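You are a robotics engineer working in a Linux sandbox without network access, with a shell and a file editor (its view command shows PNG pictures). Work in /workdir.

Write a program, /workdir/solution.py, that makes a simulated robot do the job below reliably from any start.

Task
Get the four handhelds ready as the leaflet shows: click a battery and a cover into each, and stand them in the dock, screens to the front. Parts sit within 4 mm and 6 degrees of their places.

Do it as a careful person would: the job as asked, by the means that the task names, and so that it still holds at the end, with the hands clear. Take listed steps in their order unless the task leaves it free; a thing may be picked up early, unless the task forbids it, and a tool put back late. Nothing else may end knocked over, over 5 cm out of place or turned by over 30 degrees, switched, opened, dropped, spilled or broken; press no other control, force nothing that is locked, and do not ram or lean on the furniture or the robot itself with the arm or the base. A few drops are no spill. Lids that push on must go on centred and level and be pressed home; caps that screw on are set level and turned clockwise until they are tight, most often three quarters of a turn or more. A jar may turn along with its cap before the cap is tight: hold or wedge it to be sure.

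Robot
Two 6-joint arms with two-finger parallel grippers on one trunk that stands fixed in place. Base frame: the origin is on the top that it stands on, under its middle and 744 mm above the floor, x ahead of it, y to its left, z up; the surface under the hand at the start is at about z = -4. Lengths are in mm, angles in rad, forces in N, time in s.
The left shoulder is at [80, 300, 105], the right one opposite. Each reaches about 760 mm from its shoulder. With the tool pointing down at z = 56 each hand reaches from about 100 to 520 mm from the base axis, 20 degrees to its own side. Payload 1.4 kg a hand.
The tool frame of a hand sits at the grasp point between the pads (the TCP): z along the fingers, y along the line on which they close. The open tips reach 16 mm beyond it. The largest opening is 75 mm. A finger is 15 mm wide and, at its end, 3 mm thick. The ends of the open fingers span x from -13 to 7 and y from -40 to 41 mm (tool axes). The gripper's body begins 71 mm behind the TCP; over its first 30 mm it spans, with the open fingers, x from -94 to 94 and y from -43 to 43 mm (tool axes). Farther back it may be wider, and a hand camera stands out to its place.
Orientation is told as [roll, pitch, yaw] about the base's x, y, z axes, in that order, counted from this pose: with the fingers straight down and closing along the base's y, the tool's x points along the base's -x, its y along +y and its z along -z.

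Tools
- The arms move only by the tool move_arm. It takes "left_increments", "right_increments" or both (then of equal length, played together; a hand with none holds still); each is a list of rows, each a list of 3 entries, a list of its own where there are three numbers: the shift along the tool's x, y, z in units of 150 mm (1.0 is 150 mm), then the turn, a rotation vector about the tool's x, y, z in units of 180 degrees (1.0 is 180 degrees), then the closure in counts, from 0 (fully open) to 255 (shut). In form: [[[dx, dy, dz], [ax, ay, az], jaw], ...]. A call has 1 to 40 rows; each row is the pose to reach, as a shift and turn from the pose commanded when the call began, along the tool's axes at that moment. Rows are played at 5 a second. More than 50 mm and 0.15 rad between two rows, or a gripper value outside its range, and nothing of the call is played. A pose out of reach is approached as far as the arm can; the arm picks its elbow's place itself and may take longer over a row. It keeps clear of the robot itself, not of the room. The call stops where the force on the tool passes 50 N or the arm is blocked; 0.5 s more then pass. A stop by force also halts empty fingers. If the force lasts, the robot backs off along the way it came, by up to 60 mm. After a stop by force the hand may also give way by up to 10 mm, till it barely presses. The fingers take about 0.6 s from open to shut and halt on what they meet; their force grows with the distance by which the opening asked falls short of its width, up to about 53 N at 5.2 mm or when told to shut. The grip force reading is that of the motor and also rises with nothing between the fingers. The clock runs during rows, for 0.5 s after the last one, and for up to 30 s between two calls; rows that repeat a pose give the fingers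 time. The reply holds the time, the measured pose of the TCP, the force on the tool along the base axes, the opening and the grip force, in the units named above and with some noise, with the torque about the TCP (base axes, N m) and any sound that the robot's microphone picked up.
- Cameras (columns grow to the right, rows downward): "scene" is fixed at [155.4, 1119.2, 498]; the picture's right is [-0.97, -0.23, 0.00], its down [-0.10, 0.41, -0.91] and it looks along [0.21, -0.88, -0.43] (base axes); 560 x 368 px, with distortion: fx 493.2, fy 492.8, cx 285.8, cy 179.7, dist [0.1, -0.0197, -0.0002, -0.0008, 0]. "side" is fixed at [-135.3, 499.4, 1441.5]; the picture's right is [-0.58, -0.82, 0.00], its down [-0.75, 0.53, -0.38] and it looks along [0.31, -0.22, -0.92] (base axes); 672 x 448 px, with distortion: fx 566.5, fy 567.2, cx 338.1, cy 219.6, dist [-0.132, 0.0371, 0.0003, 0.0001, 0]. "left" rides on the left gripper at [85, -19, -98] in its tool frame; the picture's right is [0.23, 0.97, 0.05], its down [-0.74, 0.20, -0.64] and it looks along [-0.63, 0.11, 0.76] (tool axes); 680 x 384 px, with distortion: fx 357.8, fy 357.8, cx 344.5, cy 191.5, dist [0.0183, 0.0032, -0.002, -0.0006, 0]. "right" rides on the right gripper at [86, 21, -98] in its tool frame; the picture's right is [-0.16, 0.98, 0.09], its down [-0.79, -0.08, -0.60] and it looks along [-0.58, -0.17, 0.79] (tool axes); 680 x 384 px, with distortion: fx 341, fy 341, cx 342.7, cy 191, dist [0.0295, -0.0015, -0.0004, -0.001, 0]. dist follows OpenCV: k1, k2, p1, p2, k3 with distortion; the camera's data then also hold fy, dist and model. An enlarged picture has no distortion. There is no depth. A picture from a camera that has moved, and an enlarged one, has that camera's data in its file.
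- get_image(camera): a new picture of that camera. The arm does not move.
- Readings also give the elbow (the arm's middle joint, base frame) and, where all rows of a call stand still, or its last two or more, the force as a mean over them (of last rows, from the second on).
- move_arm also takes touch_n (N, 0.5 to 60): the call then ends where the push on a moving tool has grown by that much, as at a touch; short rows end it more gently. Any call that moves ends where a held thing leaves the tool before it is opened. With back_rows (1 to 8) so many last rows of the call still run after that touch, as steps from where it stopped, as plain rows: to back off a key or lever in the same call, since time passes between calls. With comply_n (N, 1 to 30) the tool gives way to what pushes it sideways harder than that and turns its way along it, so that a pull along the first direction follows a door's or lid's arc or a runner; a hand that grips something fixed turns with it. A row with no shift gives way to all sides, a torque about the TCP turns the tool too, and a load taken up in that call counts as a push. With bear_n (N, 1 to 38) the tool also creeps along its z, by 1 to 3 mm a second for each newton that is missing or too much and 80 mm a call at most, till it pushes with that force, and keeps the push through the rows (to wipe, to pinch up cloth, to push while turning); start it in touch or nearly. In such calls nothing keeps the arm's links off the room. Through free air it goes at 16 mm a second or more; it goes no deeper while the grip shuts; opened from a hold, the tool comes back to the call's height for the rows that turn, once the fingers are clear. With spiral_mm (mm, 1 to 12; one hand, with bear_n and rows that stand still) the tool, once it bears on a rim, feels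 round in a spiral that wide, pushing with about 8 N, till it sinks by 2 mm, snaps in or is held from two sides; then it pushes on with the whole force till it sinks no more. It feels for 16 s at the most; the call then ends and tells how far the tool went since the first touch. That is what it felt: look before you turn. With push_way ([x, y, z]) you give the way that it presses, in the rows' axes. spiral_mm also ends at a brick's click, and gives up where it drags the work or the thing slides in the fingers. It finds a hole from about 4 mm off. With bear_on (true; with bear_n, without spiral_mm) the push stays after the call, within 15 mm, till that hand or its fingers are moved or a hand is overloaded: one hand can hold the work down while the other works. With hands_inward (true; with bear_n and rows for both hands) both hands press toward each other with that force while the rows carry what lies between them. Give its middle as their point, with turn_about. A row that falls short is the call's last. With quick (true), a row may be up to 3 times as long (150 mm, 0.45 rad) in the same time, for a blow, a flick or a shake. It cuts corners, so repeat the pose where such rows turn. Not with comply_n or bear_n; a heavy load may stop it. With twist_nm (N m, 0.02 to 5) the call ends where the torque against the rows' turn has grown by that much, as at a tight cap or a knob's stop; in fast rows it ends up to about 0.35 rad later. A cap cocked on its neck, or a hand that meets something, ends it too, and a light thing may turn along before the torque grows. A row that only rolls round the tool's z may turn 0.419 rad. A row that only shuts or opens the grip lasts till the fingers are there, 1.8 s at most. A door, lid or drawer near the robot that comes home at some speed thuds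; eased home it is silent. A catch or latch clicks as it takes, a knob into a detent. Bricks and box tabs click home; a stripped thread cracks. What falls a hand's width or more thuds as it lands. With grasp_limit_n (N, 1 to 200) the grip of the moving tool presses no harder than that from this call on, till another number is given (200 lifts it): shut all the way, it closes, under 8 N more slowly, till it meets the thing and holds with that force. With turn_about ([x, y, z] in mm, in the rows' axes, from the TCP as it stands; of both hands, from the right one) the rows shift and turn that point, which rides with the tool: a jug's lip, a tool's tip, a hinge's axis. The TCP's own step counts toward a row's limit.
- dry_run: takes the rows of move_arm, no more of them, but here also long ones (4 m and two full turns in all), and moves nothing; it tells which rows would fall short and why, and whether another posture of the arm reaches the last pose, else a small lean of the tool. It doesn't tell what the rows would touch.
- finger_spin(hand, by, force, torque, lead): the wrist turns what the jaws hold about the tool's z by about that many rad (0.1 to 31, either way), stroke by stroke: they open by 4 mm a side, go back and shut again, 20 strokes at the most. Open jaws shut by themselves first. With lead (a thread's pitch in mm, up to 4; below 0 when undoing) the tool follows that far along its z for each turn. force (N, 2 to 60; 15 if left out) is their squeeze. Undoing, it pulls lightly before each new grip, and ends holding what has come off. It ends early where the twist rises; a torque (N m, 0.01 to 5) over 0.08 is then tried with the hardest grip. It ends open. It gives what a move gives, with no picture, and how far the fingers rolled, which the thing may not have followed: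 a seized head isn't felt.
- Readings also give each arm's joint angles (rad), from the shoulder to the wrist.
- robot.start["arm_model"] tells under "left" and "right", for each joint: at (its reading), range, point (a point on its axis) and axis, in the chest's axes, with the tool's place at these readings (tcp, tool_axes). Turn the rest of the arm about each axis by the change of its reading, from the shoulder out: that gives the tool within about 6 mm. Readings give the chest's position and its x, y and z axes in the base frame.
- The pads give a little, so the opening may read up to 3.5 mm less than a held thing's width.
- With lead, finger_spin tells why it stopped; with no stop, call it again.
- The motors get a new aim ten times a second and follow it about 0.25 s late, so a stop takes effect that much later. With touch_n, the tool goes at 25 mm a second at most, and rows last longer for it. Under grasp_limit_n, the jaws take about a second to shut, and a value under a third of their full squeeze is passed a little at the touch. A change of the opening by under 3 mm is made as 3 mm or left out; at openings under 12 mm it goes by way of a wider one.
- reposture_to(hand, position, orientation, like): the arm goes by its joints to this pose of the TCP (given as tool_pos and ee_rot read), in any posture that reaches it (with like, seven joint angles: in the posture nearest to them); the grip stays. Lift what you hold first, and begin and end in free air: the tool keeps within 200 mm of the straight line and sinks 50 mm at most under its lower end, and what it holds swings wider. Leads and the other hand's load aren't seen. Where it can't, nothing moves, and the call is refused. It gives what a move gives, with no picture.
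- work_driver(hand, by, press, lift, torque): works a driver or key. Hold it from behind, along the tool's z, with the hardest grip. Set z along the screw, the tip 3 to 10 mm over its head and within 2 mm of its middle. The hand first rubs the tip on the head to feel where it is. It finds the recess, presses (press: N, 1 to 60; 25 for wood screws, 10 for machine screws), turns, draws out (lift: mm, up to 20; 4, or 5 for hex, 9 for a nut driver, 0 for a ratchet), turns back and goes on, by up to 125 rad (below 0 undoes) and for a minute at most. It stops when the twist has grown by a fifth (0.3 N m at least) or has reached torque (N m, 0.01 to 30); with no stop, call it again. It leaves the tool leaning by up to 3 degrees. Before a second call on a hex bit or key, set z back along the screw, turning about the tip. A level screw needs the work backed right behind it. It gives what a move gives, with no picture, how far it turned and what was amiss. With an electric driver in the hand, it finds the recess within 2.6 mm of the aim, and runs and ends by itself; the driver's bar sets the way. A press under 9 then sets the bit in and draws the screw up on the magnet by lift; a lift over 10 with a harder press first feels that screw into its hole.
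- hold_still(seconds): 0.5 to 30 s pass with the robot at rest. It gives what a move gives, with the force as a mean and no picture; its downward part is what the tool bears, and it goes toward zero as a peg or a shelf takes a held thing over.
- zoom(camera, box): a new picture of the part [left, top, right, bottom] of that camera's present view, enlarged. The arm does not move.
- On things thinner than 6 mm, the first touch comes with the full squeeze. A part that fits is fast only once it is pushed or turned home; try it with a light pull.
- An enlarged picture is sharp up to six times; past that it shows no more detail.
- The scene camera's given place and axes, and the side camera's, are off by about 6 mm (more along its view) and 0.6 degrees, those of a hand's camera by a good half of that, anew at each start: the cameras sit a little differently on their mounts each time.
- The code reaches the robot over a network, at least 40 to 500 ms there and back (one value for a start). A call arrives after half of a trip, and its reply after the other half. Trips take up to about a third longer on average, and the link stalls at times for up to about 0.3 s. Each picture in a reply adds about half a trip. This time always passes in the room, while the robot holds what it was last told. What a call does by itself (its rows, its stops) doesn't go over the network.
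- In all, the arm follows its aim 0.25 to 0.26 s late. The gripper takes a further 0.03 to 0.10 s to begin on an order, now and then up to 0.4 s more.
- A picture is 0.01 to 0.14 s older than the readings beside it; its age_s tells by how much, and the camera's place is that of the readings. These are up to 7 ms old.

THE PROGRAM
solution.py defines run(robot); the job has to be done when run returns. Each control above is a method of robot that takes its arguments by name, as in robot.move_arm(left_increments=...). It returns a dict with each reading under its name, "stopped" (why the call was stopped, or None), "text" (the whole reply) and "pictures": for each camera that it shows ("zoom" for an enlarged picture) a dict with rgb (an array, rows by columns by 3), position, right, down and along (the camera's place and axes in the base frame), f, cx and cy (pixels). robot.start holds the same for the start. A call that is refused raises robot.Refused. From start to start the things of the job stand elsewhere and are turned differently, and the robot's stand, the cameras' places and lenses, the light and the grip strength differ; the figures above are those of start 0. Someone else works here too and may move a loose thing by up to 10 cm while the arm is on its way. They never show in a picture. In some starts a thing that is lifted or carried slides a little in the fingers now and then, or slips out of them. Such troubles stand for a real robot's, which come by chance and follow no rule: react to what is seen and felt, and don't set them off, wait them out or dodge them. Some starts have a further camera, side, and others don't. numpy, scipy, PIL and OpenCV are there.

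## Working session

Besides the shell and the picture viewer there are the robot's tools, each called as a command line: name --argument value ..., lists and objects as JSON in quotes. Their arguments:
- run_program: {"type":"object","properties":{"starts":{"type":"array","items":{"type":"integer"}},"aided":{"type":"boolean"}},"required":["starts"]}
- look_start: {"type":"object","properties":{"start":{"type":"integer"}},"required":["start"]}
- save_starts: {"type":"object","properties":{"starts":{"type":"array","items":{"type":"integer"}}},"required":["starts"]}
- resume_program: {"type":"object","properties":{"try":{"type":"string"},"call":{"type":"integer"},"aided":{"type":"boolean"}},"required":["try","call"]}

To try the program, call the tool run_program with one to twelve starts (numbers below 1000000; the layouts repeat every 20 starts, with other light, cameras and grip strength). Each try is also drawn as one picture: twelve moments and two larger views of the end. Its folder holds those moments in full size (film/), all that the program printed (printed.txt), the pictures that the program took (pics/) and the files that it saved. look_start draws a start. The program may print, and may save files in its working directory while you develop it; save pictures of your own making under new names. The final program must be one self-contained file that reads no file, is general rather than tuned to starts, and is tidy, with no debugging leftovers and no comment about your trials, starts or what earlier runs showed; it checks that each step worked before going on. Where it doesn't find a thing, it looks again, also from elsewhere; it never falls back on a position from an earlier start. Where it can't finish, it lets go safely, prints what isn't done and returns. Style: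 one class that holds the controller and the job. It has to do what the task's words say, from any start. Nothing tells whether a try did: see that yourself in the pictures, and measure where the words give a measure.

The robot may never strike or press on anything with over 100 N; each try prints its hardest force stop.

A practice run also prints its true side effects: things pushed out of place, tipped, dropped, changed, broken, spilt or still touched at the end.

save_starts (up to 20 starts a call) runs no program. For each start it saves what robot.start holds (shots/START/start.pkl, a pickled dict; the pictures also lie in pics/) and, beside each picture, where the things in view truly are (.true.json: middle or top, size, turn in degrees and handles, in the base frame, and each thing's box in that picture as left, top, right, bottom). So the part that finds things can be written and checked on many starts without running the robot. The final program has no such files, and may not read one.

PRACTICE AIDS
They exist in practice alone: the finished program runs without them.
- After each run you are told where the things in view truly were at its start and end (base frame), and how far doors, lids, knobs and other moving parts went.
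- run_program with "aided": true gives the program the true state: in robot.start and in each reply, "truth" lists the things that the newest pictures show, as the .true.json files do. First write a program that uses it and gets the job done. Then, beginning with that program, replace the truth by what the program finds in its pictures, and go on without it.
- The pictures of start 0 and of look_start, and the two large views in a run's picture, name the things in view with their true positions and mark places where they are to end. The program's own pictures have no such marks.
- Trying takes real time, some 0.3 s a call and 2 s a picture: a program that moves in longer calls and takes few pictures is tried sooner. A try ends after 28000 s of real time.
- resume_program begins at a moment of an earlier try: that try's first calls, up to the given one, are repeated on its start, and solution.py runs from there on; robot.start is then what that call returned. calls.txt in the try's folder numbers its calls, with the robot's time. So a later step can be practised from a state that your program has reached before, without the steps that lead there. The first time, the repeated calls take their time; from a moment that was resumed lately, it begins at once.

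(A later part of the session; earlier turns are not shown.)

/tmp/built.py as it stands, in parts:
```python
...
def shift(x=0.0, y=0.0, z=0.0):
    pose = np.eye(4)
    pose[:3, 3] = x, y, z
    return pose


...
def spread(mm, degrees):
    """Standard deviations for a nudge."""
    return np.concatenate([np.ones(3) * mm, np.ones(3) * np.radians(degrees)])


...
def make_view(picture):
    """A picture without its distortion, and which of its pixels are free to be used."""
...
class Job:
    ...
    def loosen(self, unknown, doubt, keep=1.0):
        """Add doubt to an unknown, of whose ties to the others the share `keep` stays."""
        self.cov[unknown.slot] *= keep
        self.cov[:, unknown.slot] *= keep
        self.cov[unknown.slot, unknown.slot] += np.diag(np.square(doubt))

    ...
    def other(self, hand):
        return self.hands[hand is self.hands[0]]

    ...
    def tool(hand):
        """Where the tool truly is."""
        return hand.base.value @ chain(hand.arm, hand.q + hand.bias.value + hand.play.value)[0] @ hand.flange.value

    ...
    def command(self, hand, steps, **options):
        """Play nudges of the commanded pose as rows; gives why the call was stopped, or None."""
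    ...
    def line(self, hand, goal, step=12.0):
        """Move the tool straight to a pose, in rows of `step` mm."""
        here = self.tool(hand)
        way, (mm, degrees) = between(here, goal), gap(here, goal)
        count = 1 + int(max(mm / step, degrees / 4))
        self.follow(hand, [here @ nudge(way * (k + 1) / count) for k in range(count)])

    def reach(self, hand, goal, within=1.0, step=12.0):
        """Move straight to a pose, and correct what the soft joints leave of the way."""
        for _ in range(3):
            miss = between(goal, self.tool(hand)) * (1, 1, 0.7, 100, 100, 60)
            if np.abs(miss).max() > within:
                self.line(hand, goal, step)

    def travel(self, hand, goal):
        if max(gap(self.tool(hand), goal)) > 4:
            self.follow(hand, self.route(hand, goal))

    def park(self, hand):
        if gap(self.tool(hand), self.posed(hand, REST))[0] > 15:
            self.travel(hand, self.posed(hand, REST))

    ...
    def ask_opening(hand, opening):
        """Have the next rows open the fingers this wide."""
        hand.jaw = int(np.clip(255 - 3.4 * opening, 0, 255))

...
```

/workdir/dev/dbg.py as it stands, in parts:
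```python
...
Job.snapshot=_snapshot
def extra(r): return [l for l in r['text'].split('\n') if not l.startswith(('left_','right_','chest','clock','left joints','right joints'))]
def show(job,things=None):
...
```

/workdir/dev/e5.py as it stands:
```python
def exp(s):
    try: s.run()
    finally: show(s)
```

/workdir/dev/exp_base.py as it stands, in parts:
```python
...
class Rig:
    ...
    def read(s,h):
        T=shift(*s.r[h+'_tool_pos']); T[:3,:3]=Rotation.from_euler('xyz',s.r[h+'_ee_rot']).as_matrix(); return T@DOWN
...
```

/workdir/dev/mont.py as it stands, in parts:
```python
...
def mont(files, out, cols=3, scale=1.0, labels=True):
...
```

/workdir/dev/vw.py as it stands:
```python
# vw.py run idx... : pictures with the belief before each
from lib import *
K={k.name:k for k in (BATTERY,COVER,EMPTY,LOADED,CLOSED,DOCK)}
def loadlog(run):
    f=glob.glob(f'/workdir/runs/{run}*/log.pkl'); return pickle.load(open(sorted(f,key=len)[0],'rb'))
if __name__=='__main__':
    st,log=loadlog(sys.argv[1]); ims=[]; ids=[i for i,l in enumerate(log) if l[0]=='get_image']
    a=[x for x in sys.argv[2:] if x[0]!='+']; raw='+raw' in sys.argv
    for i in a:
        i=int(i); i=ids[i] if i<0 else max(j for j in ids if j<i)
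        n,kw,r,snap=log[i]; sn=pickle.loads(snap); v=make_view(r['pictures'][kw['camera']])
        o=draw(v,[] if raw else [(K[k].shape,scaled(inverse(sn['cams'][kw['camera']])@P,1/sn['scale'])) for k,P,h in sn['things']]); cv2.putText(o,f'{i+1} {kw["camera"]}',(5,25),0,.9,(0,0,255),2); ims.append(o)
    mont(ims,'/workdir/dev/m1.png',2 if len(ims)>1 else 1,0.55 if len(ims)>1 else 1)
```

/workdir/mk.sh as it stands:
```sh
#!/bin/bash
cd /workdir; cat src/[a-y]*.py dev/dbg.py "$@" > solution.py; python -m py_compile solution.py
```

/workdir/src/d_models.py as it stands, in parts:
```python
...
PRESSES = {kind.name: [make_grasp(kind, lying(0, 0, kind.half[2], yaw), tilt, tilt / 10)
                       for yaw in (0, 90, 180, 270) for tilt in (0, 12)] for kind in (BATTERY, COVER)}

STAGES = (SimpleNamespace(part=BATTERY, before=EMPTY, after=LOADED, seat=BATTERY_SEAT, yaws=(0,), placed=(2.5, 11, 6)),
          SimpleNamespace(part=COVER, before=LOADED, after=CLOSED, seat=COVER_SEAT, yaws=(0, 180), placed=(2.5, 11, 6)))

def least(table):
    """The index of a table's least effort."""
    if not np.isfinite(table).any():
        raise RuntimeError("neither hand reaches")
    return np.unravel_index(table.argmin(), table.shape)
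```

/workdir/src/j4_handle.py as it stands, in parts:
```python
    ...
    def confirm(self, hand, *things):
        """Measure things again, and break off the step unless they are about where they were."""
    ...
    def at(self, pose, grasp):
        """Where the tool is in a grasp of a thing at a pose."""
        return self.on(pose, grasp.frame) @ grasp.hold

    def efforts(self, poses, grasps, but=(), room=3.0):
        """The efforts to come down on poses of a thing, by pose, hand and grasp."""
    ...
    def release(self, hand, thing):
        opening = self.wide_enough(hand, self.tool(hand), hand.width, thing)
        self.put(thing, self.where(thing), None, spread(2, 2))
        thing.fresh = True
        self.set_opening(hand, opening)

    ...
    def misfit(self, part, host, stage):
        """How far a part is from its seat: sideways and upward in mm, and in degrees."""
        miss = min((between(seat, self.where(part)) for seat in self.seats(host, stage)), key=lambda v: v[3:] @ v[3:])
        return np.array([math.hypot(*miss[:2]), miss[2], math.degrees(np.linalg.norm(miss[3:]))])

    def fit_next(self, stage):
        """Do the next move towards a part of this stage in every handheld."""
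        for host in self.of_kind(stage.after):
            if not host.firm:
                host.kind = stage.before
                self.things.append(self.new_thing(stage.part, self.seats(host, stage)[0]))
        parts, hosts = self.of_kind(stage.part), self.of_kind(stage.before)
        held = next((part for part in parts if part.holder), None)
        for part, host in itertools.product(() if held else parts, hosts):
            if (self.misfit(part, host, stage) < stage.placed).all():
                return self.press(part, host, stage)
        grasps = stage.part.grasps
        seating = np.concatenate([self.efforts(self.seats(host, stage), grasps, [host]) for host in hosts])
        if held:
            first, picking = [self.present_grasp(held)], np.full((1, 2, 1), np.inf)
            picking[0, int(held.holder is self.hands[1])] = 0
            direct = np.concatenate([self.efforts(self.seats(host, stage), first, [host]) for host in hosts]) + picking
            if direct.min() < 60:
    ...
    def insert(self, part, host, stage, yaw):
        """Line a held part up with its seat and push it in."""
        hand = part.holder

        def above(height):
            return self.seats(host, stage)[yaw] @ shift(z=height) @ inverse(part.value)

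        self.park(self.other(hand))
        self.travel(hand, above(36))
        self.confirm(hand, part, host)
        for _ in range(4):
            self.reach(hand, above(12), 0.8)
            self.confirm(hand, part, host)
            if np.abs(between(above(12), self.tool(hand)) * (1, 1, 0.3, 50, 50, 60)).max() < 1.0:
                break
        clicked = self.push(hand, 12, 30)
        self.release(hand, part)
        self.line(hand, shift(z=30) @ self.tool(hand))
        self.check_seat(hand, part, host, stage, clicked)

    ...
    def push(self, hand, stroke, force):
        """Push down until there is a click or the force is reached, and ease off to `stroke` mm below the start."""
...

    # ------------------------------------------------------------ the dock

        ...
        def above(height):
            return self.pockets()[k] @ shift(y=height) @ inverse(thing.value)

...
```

```bash
cd /workdir/dev && export OMP_NUM_THREADS=1 OPENBLAS_NUM_THREADS=1 && cat > calls.py <<'E'
# calls.py run a b : raw calls with truth of nearest things
from vw import *
st,log=loadlog(sys.argv[1])
for i in range(int(sys.argv[2])-1,min(len(log),int(sys.argv[3]))):
    n,kw,r,snap=log[i]
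    if n=='get_image':
        sn=pickle.loads(snap); T=sn['tools'][kw['camera']]
        near=sorted(r.get('truth') or [],key=lambda t:np.linalg.norm(np.array(t['centre'])-T[:3,3]))
        near=[t for t in near if 'tray' not in t['name']][:2]
        print(i+1,'img',kw['camera'],T[:3,3].round(1),[(t['name'],t['centre'],t['yaw']) for t in near])
    elif n=='move_arm':
        for h in ('left','right'):
            if h+'_increments' in kw:
                rows=kw[h+'_increments']; print(i+1,h[0],len(rows),(np.array(rows[-1][0])*150).round(1),(np.array(rows[-1][1])*180).round(1),rows[-1][2],'->',r[h+'_tool_pos'],'F',r[h+'_force'],'op',r[h+'_opening'],r['stopped'] or '',[l for l in r['text'].split('\n') if 'heard' in l] or '')
    else: print(i+1,n,kw)
E
python calls.py 011 42 60; python vw.py 011 47 49 60
```

```text
42 img left [344.4 373.5  34.5] [('battery', [339.0, 380.0, 2.0], 61.0), ('battery', [321.0, 310.0, 2.0], 96.0)]
43 l 2 [-0.8 -1.5 15.1] [ 0.2 -0.2 -0.1] 84 -> [339.4, 380.2, 15.0] F [0.1, -0.1, 2.4] op 50.0  
44 l 2 [0. 0. 0.] [0. 0. 0.] 255 -> [340.0, 379.2, 14.4] F [-1.5, -0.7, 1.0] op 35.4  
45 l 4 [  0.6   1.  -48.1] [ 0.  0. -0.] 255 -> [340.5, 379.4, 59.9] F [0.7, 0.0, -2.1] op 35.4  
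46 l 10 [ -87.7 -252.6   -9.3] [  0.2  -1.1 -18.9] 255 -> [274.6, 120.3, 67.0] F [-0.7, 1.1, -1.6] op 35.4  
47 img left [275.8 114.8  71.2] [('battery', [272.0, 120.0, 55.0], 79.0), ('handheld', [271.0, 121.0, 6.0], 80.0)]
48 l 3 [ 1.6 -0.5 25.7] [-0.3  0.  -0.3] 255 -> [272.6, 120.1, 42.2] F [0.4, -0.3, 0.6] op 35.4  
49 img left [273.9 114.6  46.3] [('battery', [270.0, 121.0, 31.0], 80.0), ('handheld', [271.0, 121.0, 6.0], 80.0)]
50 l 2 [0. 0. 4.] [0. 0. 0.] 255 -> [271.8, 120.0, 38.7] F [-0.4, 0.6, 0.5] op 35.4  
51 l 2 [0. 0. 4.] [0. 0. 0.] 255 -> [271.8, 119.7, 35.1] F [2.1, 0.0, 3.3] op 35.4  
52 l 2 [0. 0. 4.] [0. 0. 0.] 255 -> [272.1, 120.6, 32.8] F [2.7, -1.1, 12.9] op 35.4  
53 l 2 [0. 0. 4.] [0. 0. 0.] 255 -> [272.1, 120.7, 31.6] F [3.2, -1.4, 20.5] op 35.4  
54 l 2 [0. 0. 4.] [0. 0. 0.] 255 -> [270.1, 121.7, 29.7] F [2.1, -0.9, 27.5] op 35.4  
55 l 2 [0. 0. 4.] [0. 0. 0.] 255 -> [269.4, 122.4, 27.1] F [1.6, -1.0, 29.7] op 35.4  
56 l 2 [0. 0. 4.] [0. 0. 0.] 255 -> [269.4, 122.7, 26.4] F [4.7, -3.2, 39.7] op 35.4  
57 l 4 [ -0.1  -0.1 -16. ] [-0. -0. -0.] 255 -> [271.8, 120.7, 32.1] F [-1.8, 1.8, 8.8] op 35.4  
58 l 2 [0. 0. 0.] [0. 0. 0.] 84 -> [271.8, 119.2, 32.3] F [-0.7, 0.4, 9.1] op 50.2  
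59 l 3 [ -0.3   0.4 -30. ] [-0.  0. -0.] 84 -> [272.6, 119.3, 57.6] F [0.1, -0.1, -1.8] op 50.4  
60 img left [273.4 113.9  61.7] [('battery', [269.0, 126.0, 21.0], 80.0), ('handheld', [269.0, 126.0, 6.0], 80.0)]
```

View /workdir/dev/m1.png

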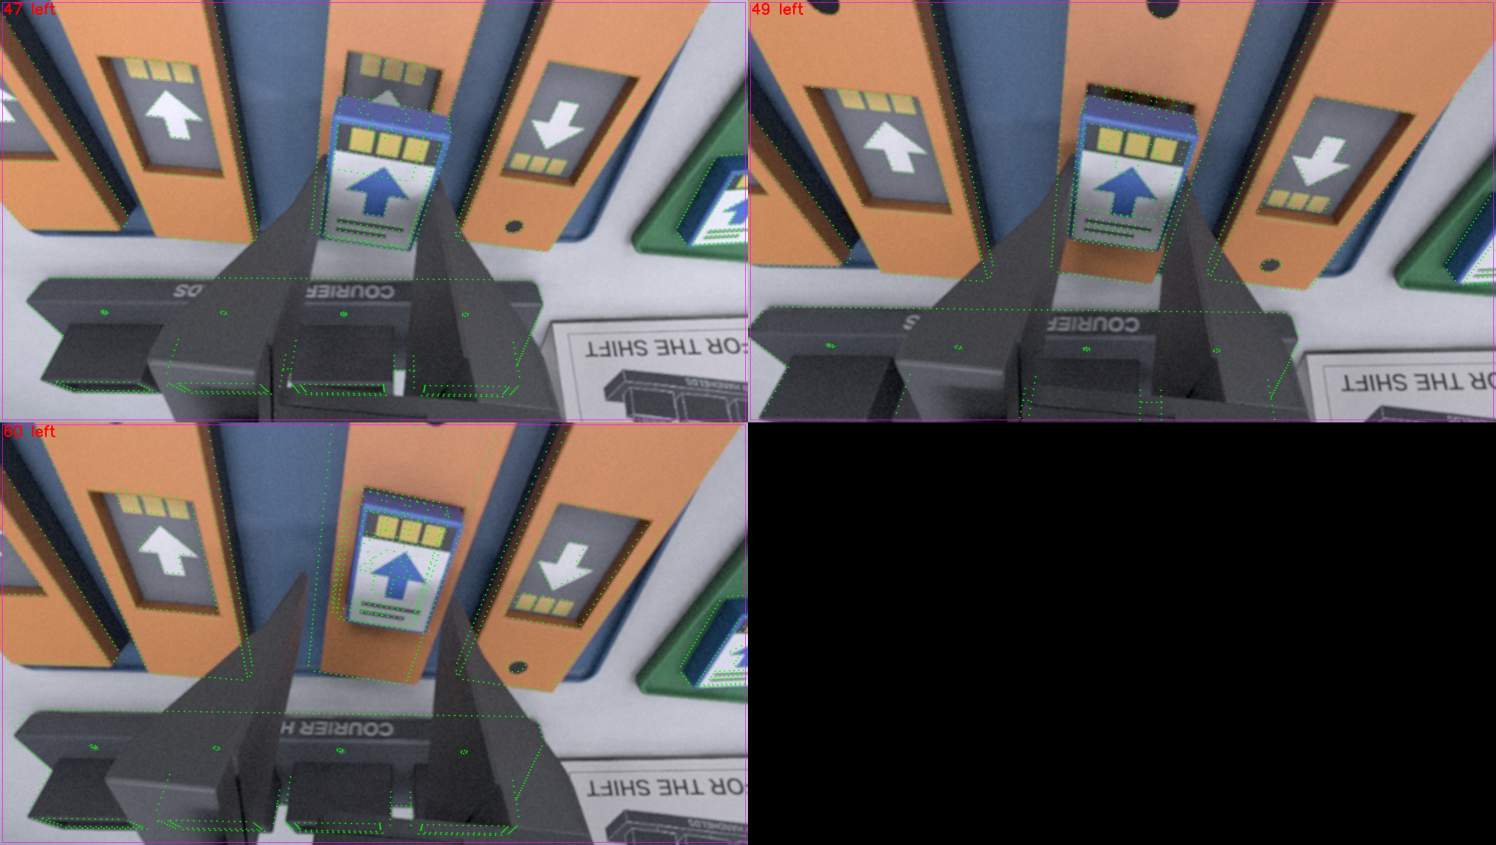

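```bash
cd /workdir && python - <<'E'
p='src/j4_handle.py'; s=open(p).read()
a=s.index('        clicked = self.push(hand, 12, 30)'); b=s.index('    # ------------------------------------------------------------ the dock')
new='''        self.line(hand, above(4.5), 3)
        self.confirm(hand, part, host)
        if (self.misfit(part, host, stage) > ON_SEAT).any():
            raise RuntimeError(f"a {part.kind.name} didn't get onto its seat")
        self.release(hand, part)
        self.loosen(host, spread((1, 1, 0), (0, 0, 1)))
        self.line(hand, shift(z=30) @ self.tool(hand))
        self.confirm(hand, part, host)

    def press(self, part, host, stage):
        """Press with the fingertips on the middle of a part that lies on its seat, until it clicks."""
        ways = PRESSES[part.kind.name]
        _, h, way = least(self.efforts([part.value], ways, [part, host], -8))
        hand = self.hands[h]
        self.park(self.other(hand))
        self.ask_opening(hand, 14)
        self.travel(hand, shift(z=20) @ self.at(part.value, ways[way]))
        self.confirm(hand, part, host)
        self.reach(hand, shift(z=3) @ self.at(part.value, ways[way]), 1.5)
        down, depth, clicked = np.r_[-self.tool(hand)[2, :3], 0, 0, 0], 0, False
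        while not clicked and depth < 60 and hand.force[2] < 40 and not self.command(hand, [2 * down, 4 * down]):
            depth += 4
            clicked = any(sound in self.reply["text"] for sound in ("snap", "click"))
        self.command(hand, np.linspace(0 * down, -(depth + 25) * down, 8)[1:])
        self.loosen(host, spread((1, 1, 0), (0, 0, 1)))
        part.fresh = True
        self.confirm(hand, part, host)
        if (self.misfit(part, host, stage) > (3, 2.8 if clicked else 1.8, 4)).any():
            raise RuntimeError(f"a {part.kind.name} didn't click in")
        self.things.remove(part)
        host.kind, host.firm = stage.after, True

'''
s=s[:a]+new+s[b:]
s=s.replace('"""Line a held part up with its seat and push it in."""','"""Line a held part up with its seat and leave it lying on it."""').replace('stage.placed','ON_SEAT')
open(p,'w').write(s)
p='src/d_models.py'; s=open(p).read()
s=s.replace(', placed=(2.5, 11, 6)','').replace('\n\n\ndef least','\nON_SEAT = (2.5, 11, 6)  # the misfit up to which a part can be pressed home\n\n\ndef least'); open(p,'w').write(s)
E
./mk.sh dev/e5.py
```

```text
(no output)
```

run_program --starts '[3]' --aided true

```text
start 3: the program crashed; ended at 291 s after 178 calls; force stops 1, the hardest at 50 N; side effects: hatch is still touched; picture: runs/012_start3/film.png
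truly, at the start (base frame, mm): charging dock middle [457.0, 53.0, 22.0], turned -89.0 degrees; handheld middle [273.0, 197.0, 6.0], turned -99.0 degrees; handheld middle [271.0, 121.0, 6.0], turned 80.0 degrees; handheld middle [273.0, 28.0, 6.0], turned 85.0 degrees; handheld middle [266.0, -49.0, 6.0], turned 91.0 degrees; battery middle [233.0, 393.0, 2.0], turned 104.0 degrees; battery cover middle [251.0, -210.0, 1.0], turned 74.0 degrees; battery middle [234.0, 321.0, 2.0], turned 96.0 degrees; battery cover middle [257.0, -299.0, 1.0], turned 53.0 degrees; battery middle [339.0, 380.0, 2.0], turned 61.0 degrees; battery cover middle [340.0, -215.0, 1.0], turned 90.0 degrees; battery middle [321.0, 310.0, 2.0], turned 96.0 degrees; battery cover middle [365.0, -294.0, 1.0], turned -150.0 degrees; cover tray middle [299.0, -254.0, -4.0], turned -85.0 degrees; battery tray middle [282.0, 353.0, -4.0], turned -95.0 degrees; leaflet middle [529.0, 472.0, 127.0], turned -85.0 degrees
truly, at the end (base frame, mm): charging dock middle [457.0, 53.0, 22.0], turned -89.0 degrees; handheld middle [273.0, 198.0, 6.0], turned -99.0 degrees; handheld middle [270.0, 121.0, 6.0], turned 80.0 degrees; handheld middle [272.0, 28.0, 6.0], turned 85.0 degrees; handheld middle [265.0, -48.0, 6.0], turned 91.0 degrees; battery middle [265.0, -48.0, 17.0], turned 91.0 degrees; battery cover middle [251.0, -210.0, 1.0], turned 74.0 degrees; battery middle [273.0, 198.0, 17.0], turned -99.0 degrees; battery cover middle [257.0, -299.0, 1.0], turned 53.0 degrees; battery middle [270.0, 121.0, 17.0], turned 80.0 degrees; battery cover middle [340.0, -215.0, 1.0], turned 90.0 degrees; battery middle [272.0, 28.0, 17.0], turned 85.0 degrees; battery cover middle [266.0, -47.0, 31.0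], turned -90.0 degrees; handheld tray middle [264.0, 73.0, -4.0], turned -89.0 degrees; battery tray middle [282.0, 353.0, -4.0], turned -95.0 degrees; cover tray middle [299.0, -254.0, -4.0], turned -85.0 degrees
op 46.2 stops so far: 1, the hardest at 50 N
#167 t276 INSERT cove[366, -300, 51] battH[268, -54, 9]  0
   #168 r F [ 0.1 -0.3  0.7] z 74.5 op 46.2 stops so far: 1, the hardest at 50 N
   #170 r F [0.4 0.1 1.4] z 50.2 op 46.2 stops so far: 1, the hardest at 50 N
   #171 r F [1.  1.9 0.9] z 49.4 op 46.2 stops so far: 1, the hardest at 50 N
   #172 r F [2.1 1.6 0. ] z 48.6 op 46.2 stops so far: 1, the hardest at 50 N
   #173 held not seen by right [(np.float64(1.0), 34), (np.float64(1.0), 48), (np.float64(0.78), 51), (np.float64(0.83), 53)]
   #174 r F [-0.2  0.6 -1. ] z 48.9 op 46.2 stops so far: 1, the hardest at 50 N
   #175 r F [ 0.1 -0.2 -1.1] z 48.7 op 46.2 stops so far: 1, the hardest at 50 N
   #176 held not seen by right [(np.float64(1.0), 34), (np.float64(1.0), 48), (np.float64(0.76), 52), (np.float64(0.82), 53)]
   #177 r F [ 0.8 -0.5  1.1] z 45.5 op 46.2 stops so far: 1, the hardest at 50 N
   #178 slid [ 0.5  3.3  1.4 -3.1 -1.1  1. ]
   misfit [ 3.18 10.02  4.04]
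    cover [ 259.3 -304.7    3.9] 52.4 0.0
    cover [ 253.1 -215.     3.8] 73.9 0.0
    cover [ 343.1 -220.8    3.8] 89.6 0.1
    cover [265.4 -51.5  35.1] 91.4 3.9
    dock [459.7  47.5  -5.6] -88.6 0.2
    handheld with battery [276.2 193.3   8.9] -98.7 0.4
    handheld with battery [275.   23.4   8.9] 85.2 0.6
    handheld with battery [272.8 115.8   9. ] 79.7 0.1
    handheld with battery [268.3 -53.2   8.9] 90.5 0.5
Traceback (most recent call last):
  File "solution.py", line 1421, in run
    try: exp(job)
         ~~~^^^^^
  File "solution.py", line 1470, in exp
    try: s.run()
         ~~~~~^^
  File "solution.py", line 1391, in run
    self.fit_next(stage)
    ~~~~~~~~~~~~~^^^^^^^
  File "solution.py", line 1172, in fit_next
    return self.insert(held, hosts[host], stage, yaw)
           ~~~~~~~~~~~^^^^^^^^^^^^^^^^^^^^^^^^^^^^^^^
  File "solution.py", line 1435, in g
    JOB[0]=s; print(f'#{len(s.robot.log)} t{s.reply["clock"]:.0f}',n.upper(),*[_name(x) for x in a]); return f(s,*a,**k)
                                                                                                             ~^^^^^^^^^^
  File "solution.py", line 1204, in insert
    raise RuntimeError(f"a {part.kind.name} didn't get onto its seat")
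RuntimeError: a cover didn't get onto its seat
```

```bash
cd /workdir/dev && export OMP_NUM_THREADS=1 OPENBLAS_NUM_THREADS=1 && sed -i "s/'left joints','right joints'/'left joints','right joints','stops so far'/" dbg.py; grep -v 'op [0-9.]* stops so' ../runs/012_start3/printed.txt | cut -c1-170 | head -90; python vw.py 012 162 169 176 178
```

```text
#36 t100 PICK L batt[343, 372, 7] g(-90,0,y5)
#44 t115 INSERT batt[344, 373, 50] handH[275, 115, 10]  0
   misfit [0.41 6.03 0.26]
   misfit [0.27 8.13 0.3 ]
#56 t127 PRESS batt[273, 114, 28] handH[273, 114, 9] 
   #62 l F [ 1.  -3.5 13.2] z 46.4 op 14.4
   #63 l F [-0.5 -1.  10.8] z 42.6 op 14.4 heard: snap
   misfit [0.32 0.96 0.37]
#65 t139 PICK L batt[324, 303, 6] g(-90,0,y5)
#72 t150 INSERT batt[324, 302, 53] handH[275, 22, 9]  0
   #74 slid [-0.1 -0.2 -3.4 -4.3  0.2  0.2]
   misfit [0.09 6.01 0.22]
   misfit [0.13 8.26 1.77]
#82 t160 PRESS batt[276, 22, 28] handH[276, 22, 9] 
   #89 l F [ 4.3 -1.2 14.3] z 46.1 op 15.2
   #90 l F [ 3.   1.5 19.9] z 45.4 op 15.2
   #91 l F [ 5.1  0.2 24.8] z 42.8 op 15.2
   #92 l F [ 3.5 -0.3 23.8] z 39.7 op 15.0 heard: snap
   misfit [0.37 0.62 0.73]
#94 t174 PICK L batt[237, 386, 5] g(-90,0,y5)
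#101 t185 INSERT batt[236, 386, 53] handH[268, -55, 9]  0
   misfit [0.17 8.03 0.25]
   misfit [0.42 8.22 0.48]
#115 t200 PRESS batt[269, -54, 28] handH[270, -54, 9] 
   #122 r F [ 1.5 -1.3 10.4] z 45.6 op 14.6
   #123 r F [ 4.7  0.6 19.3] z 44.5 op 14.6
   #124 r F [ 3.9 -0.9 24.1] z 43.3 op 14.6
   #125 r F [3.1 1.9 7.7] z 42.0 op 14.6 heard: snap stops so far: 1, the hardest at 50 N stopped in row 2 (right hand): the force on the tool passed its limit at 50 N (t
   misfit [0.44 0.63 0.51]
#127 t220 PICK L batt[240, 315, 5] g(0,0,y0)
#135 t233 INSERT batt[240, 316, 51] handH[278, 192, 9]  0
   misfit [0.2  7.03 0.35]
   misfit [0.39 8.08 0.39]
#146 t248 PRESS batt[275, 192, 27] handH[276, 192, 9] 
   #156 l F [-3.3 -5.5 35.6] z 37.1 op 13.6 heard: snap stops so far: 1, the hardest at 50 N
   misfit [0.46 0.58 0.45]
#158 t262 PICK R cove[367, -301, 4] g(-90,0,y5)
#167 t276 INSERT cove[366, -300, 51] battH[268, -54, 9]  0
   #173 held not seen by right [(np.float64(1.0), 34), (np.float64(1.0), 48), (np.float64(0.78), 51), (np.float64(0.83), 53)]
   #176 held not seen by right [(np.float64(1.0), 34), (np.float64(1.0), 48), (np.float64(0.76), 52), (np.float64(0.82), 53)]
   #178 slid [ 0.5  3.3  1.4 -3.1 -1.1  1. ]
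   misfit [ 3.18 10.02  4.04]
    cover [ 259.3 -304.7    3.9] 52.4 0.0
    cover [ 253.1 -215.     3.8] 73.9 0.0
    cover [ 343.1 -220.8    3.8] 89.6 0.1
    cover [265.4 -51.5  35.1] 91.4 3.9
    dock [459.7  47.5  -5.6] -88.6 0.2
    handheld with battery [276.2 193.3   8.9] -98.7 0.4
    handheld with battery [275.   23.4   8.9] 85.2 0.6
    handheld with battery [272.8 115.8   9. ] 79.7 0.1
    handheld with battery [268.3 -53.2   8.9] 90.5 0.5
Traceback (most recent call last):
  File "solution.py", line 1421, in run
    try: exp(job)
         ~~~^^^^^
  File "solution.py", line 1470, in exp
    try: s.run()
         ~~~~~^^
  File "solution.py", line 1391, in run
    self.fit_next(stage)
    ~~~~~~~~~~~~~^^^^^^^
  File "solution.py", line 1172, in fit_next
    return self.insert(held, hosts[host], stage, yaw)
           ~~~~~~~~~~~^^^^^^^^^^^^^^^^^^^^^^^^^^^^^^^
  File "solution.py", line 1435, in g
    JOB[0]=s; print(f'#{len(s.robot.log)} t{s.reply["clock"]:.0f}',n.upper(),*[_name(x) for x in a]); return f(s,*a,**k)
                                                                                                             ~^^^^^^^^^^
  File "solution.py", line 1204, in insert
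    raise RuntimeError(f"a {part.kind.name} didn't get onto its seat")
RuntimeError: a cover didn't get onto its seat
```

View /workdir/dev/m1.png

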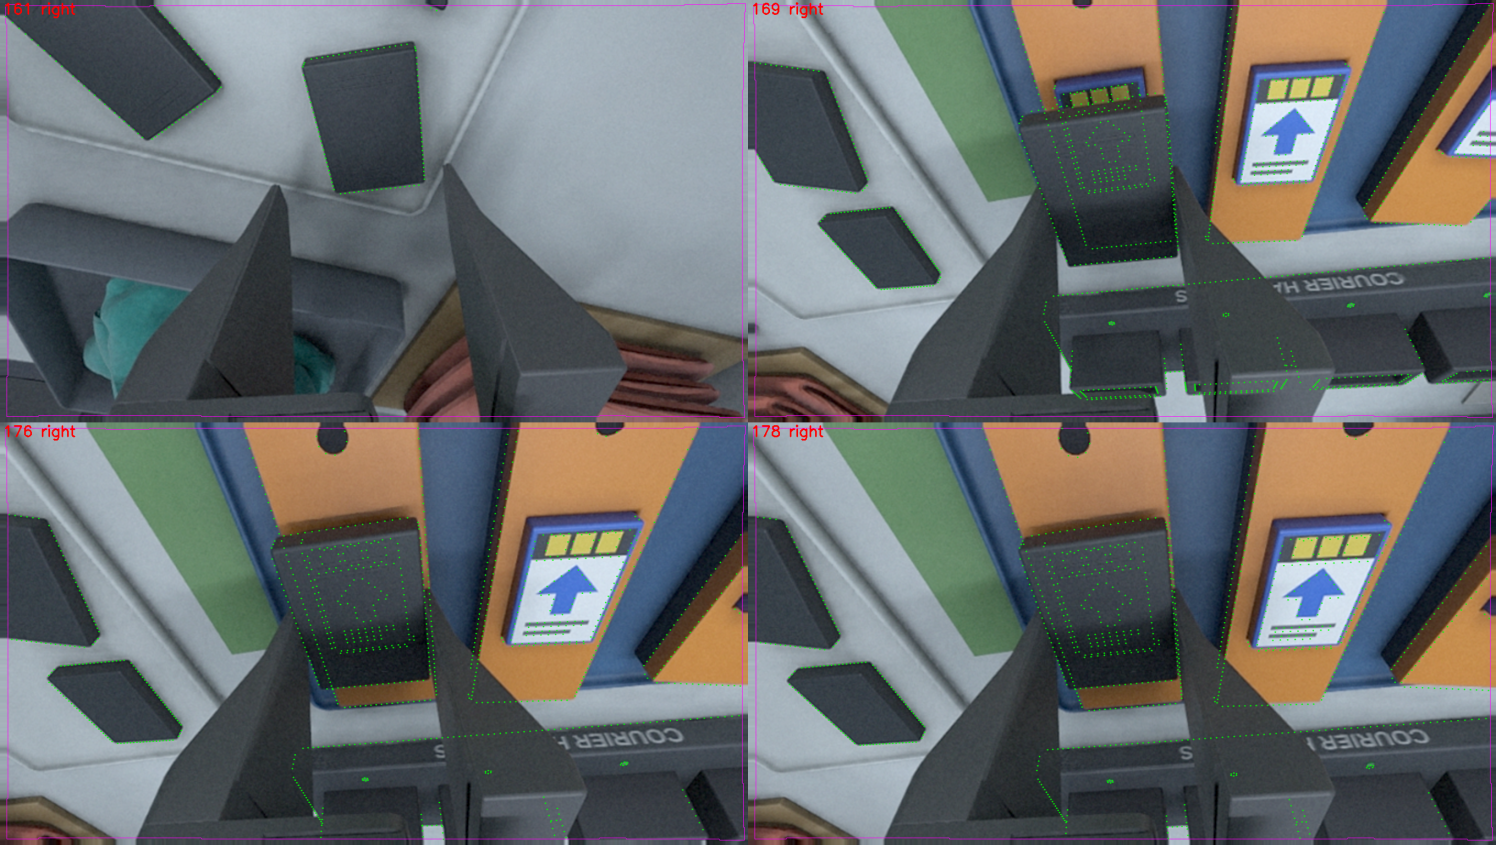

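```bash
cd /workdir/dev && export OMP_NUM_THREADS=1 OPENBLAS_NUM_THREADS=1 && grep '#125' ../runs/012_start3/printed.txt; python calls.py 012 117 127; python calls.py 012 148 158; cat > crop.py <<'E'
# crop.py run x0 y0 x1 y1 k idx... : raw enlarged crops
from vw import *
st,log=loadlog(sys.argv[1]); x0,y0,x1,y1,k=map(int,sys.argv[2:7]); ims=[]
for i in sys.argv[7:]:
    n,kw,r,snap=log[int(i)-1]; v=make_view(r['pictures'][kw.get('camera') if n=='get_image' else 'zoom'])
    o=cv2.resize(np.clip(v.rgb,0,255).astype(np.uint8)[y0:y1,x0:x1,::-1],None,fx=k,fy=k,interpolation=cv2.INTER_CUBIC); ims.append((255*(o/255.)**.75).astype(np.uint8))
mont(ims,'/workdir/dev/m1.png',2 if len(ims)>1 else 1,1)
E
python crop.py 012 230 60 410 260 4 169 178
```

```text
   #125 r F [3.1 1.9 7.7] z 42.0 op 14.6 heard: snap stops so far: 1, the hardest at 50 N stopped in row 2 (right hand): the force on the tool passed its limit at 50 N (the readings are from after the stop); the commanded pose is now the measured one
117 r 14 [ 24.7 307.7  47.5] [ -1.3  -1.9 -20.4] 207 -> [274.3, -51.9, 68.1] F [-2.3, -3.7, -1.1] op 14.6  
118 img right [274.6 -56.   69.7] [('battery', [266.0, -49.0, 24.0], 91.0), ('handheld', [266.0, -49.0, 6.0], 91.0)]
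119 r 2 [ 1.7  2.7 15.9] [-0.1  0.   0.2] 207 -> [272.8, -50.0, 53.7] F [0.5, 0.0, 1.6] op 14.6  
120 r 2 [-0.  0.  4.] [0. 0. 0.] 207 -> [271.8, -49.3, 48.9] F [-0.3, -1.0, 1.4] op 14.6  
121 r 2 [-0.  0.  4.] [0. 0. 0.] 207 -> [272.8, -49.7, 46.4] F [1.5, 0.2, 8.3] op 14.6  
122 r 2 [-0.  0.  4.] [0. 0. 0.] 207 -> [272.9, -49.0, 44.2] F [1.5, -1.3, 10.4] op 14.6  
123 r 2 [-0.  0.  4.] [0. 0. 0.] 207 -> [272.5, -49.4, 43.1] F [4.7, 0.6, 19.3] op 14.6  
124 r 2 [-0.  0.  4.] [0. 0. 0.] 207 -> [271.2, -50.3, 41.9] F [3.9, -0.9, 24.1] op 14.6  
125 r 2 [-0.  0.  4.] [0. 0. 0.] 207 -> [270.7, -49.5, 40.6] F [3.1, 1.9, 7.7] op 14.6 stopped in row 2 (right hand): the force on the tool passed its limit at 50 N (the readings are from after the stop); the commanded pose is now the measured one ['heard: snap']
126 r 7 [  0.   -0.1 -45. ] [-0. -0. -0.] 207 -> [270.0, -48.9, 81.9] F [0.7, 1.3, -0.4] op 14.6  
127 img right [270.5 -52.9  83.4] [('battery', [265.0, -49.0, 17.0], 91.0), ('handheld', [265.0, -49.0, 6.0], 91.0)]
148 img left [274.  187.9  71.2] [('battery', [273.0, 197.0, 24.0], -99.0), ('handheld', [273.0, 197.0, 6.0], -99.0)]
149 l 2 [-0.5  0.4 17.4] [ 0.2 -0.2 -0.2] 207 -> [277.0, 188.0, 52.2] F [-0.7, 0.1, 1.0] op 13.6  
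150 l 2 [-0.  0.  4.] [0. 0. 0.] 207 -> [277.0, 188.5, 49.0] F [-0.8, -0.8, 1.6] op 13.6  
151 l 2 [-0.  0.  4.] [0. 0. 0.] 207 -> [277.0, 187.9, 46.3] F [-0.8, -2.2, 5.5] op 13.6  
152 l 2 [-0.  0.  4.] [0. 0. 0.] 207 -> [276.8, 187.1, 44.0] F [-0.5, -1.7, 12.2] op 13.6  
153 l 2 [-0.  0.  4.] [0. 0. 0.] 207 -> [276.1, 188.1, 41.6] F [-3.0, -5.0, 24.2] op 13.6  
154 l 2 [-0.  0.  4.] [0. 0. 0.] 207 -> [275.0, 189.6, 39.2] F [-2.9, -7.2, 26.4] op 13.6  
155 l 2 [-0.  0.  4.] [0. 0. 0.] 207 -> [274.8, 190.0, 38.4] F [-1.8, -8.9, 38.8] op 13.6  
156 l 2 [-0.  0.  4.] [0. 0. 0.] 207 -> [274.8, 192.1, 34.8] F [-3.3, -5.5, 35.6] op 13.6  ['heard: snap']
157 l 7 [  0.2  -0.1 -53. ] [-0. -0. -0.] 207 -> [277.8, 189.0, 75.2] F [-1.0, 0.0, -1.9] op 13.6  
158 img left [274.9 188.8  77.4] [('battery', [273.0, 198.0, 17.0], -99.0), ('handheld', [273.0, 198.0, 6.0], -99.0)]
```

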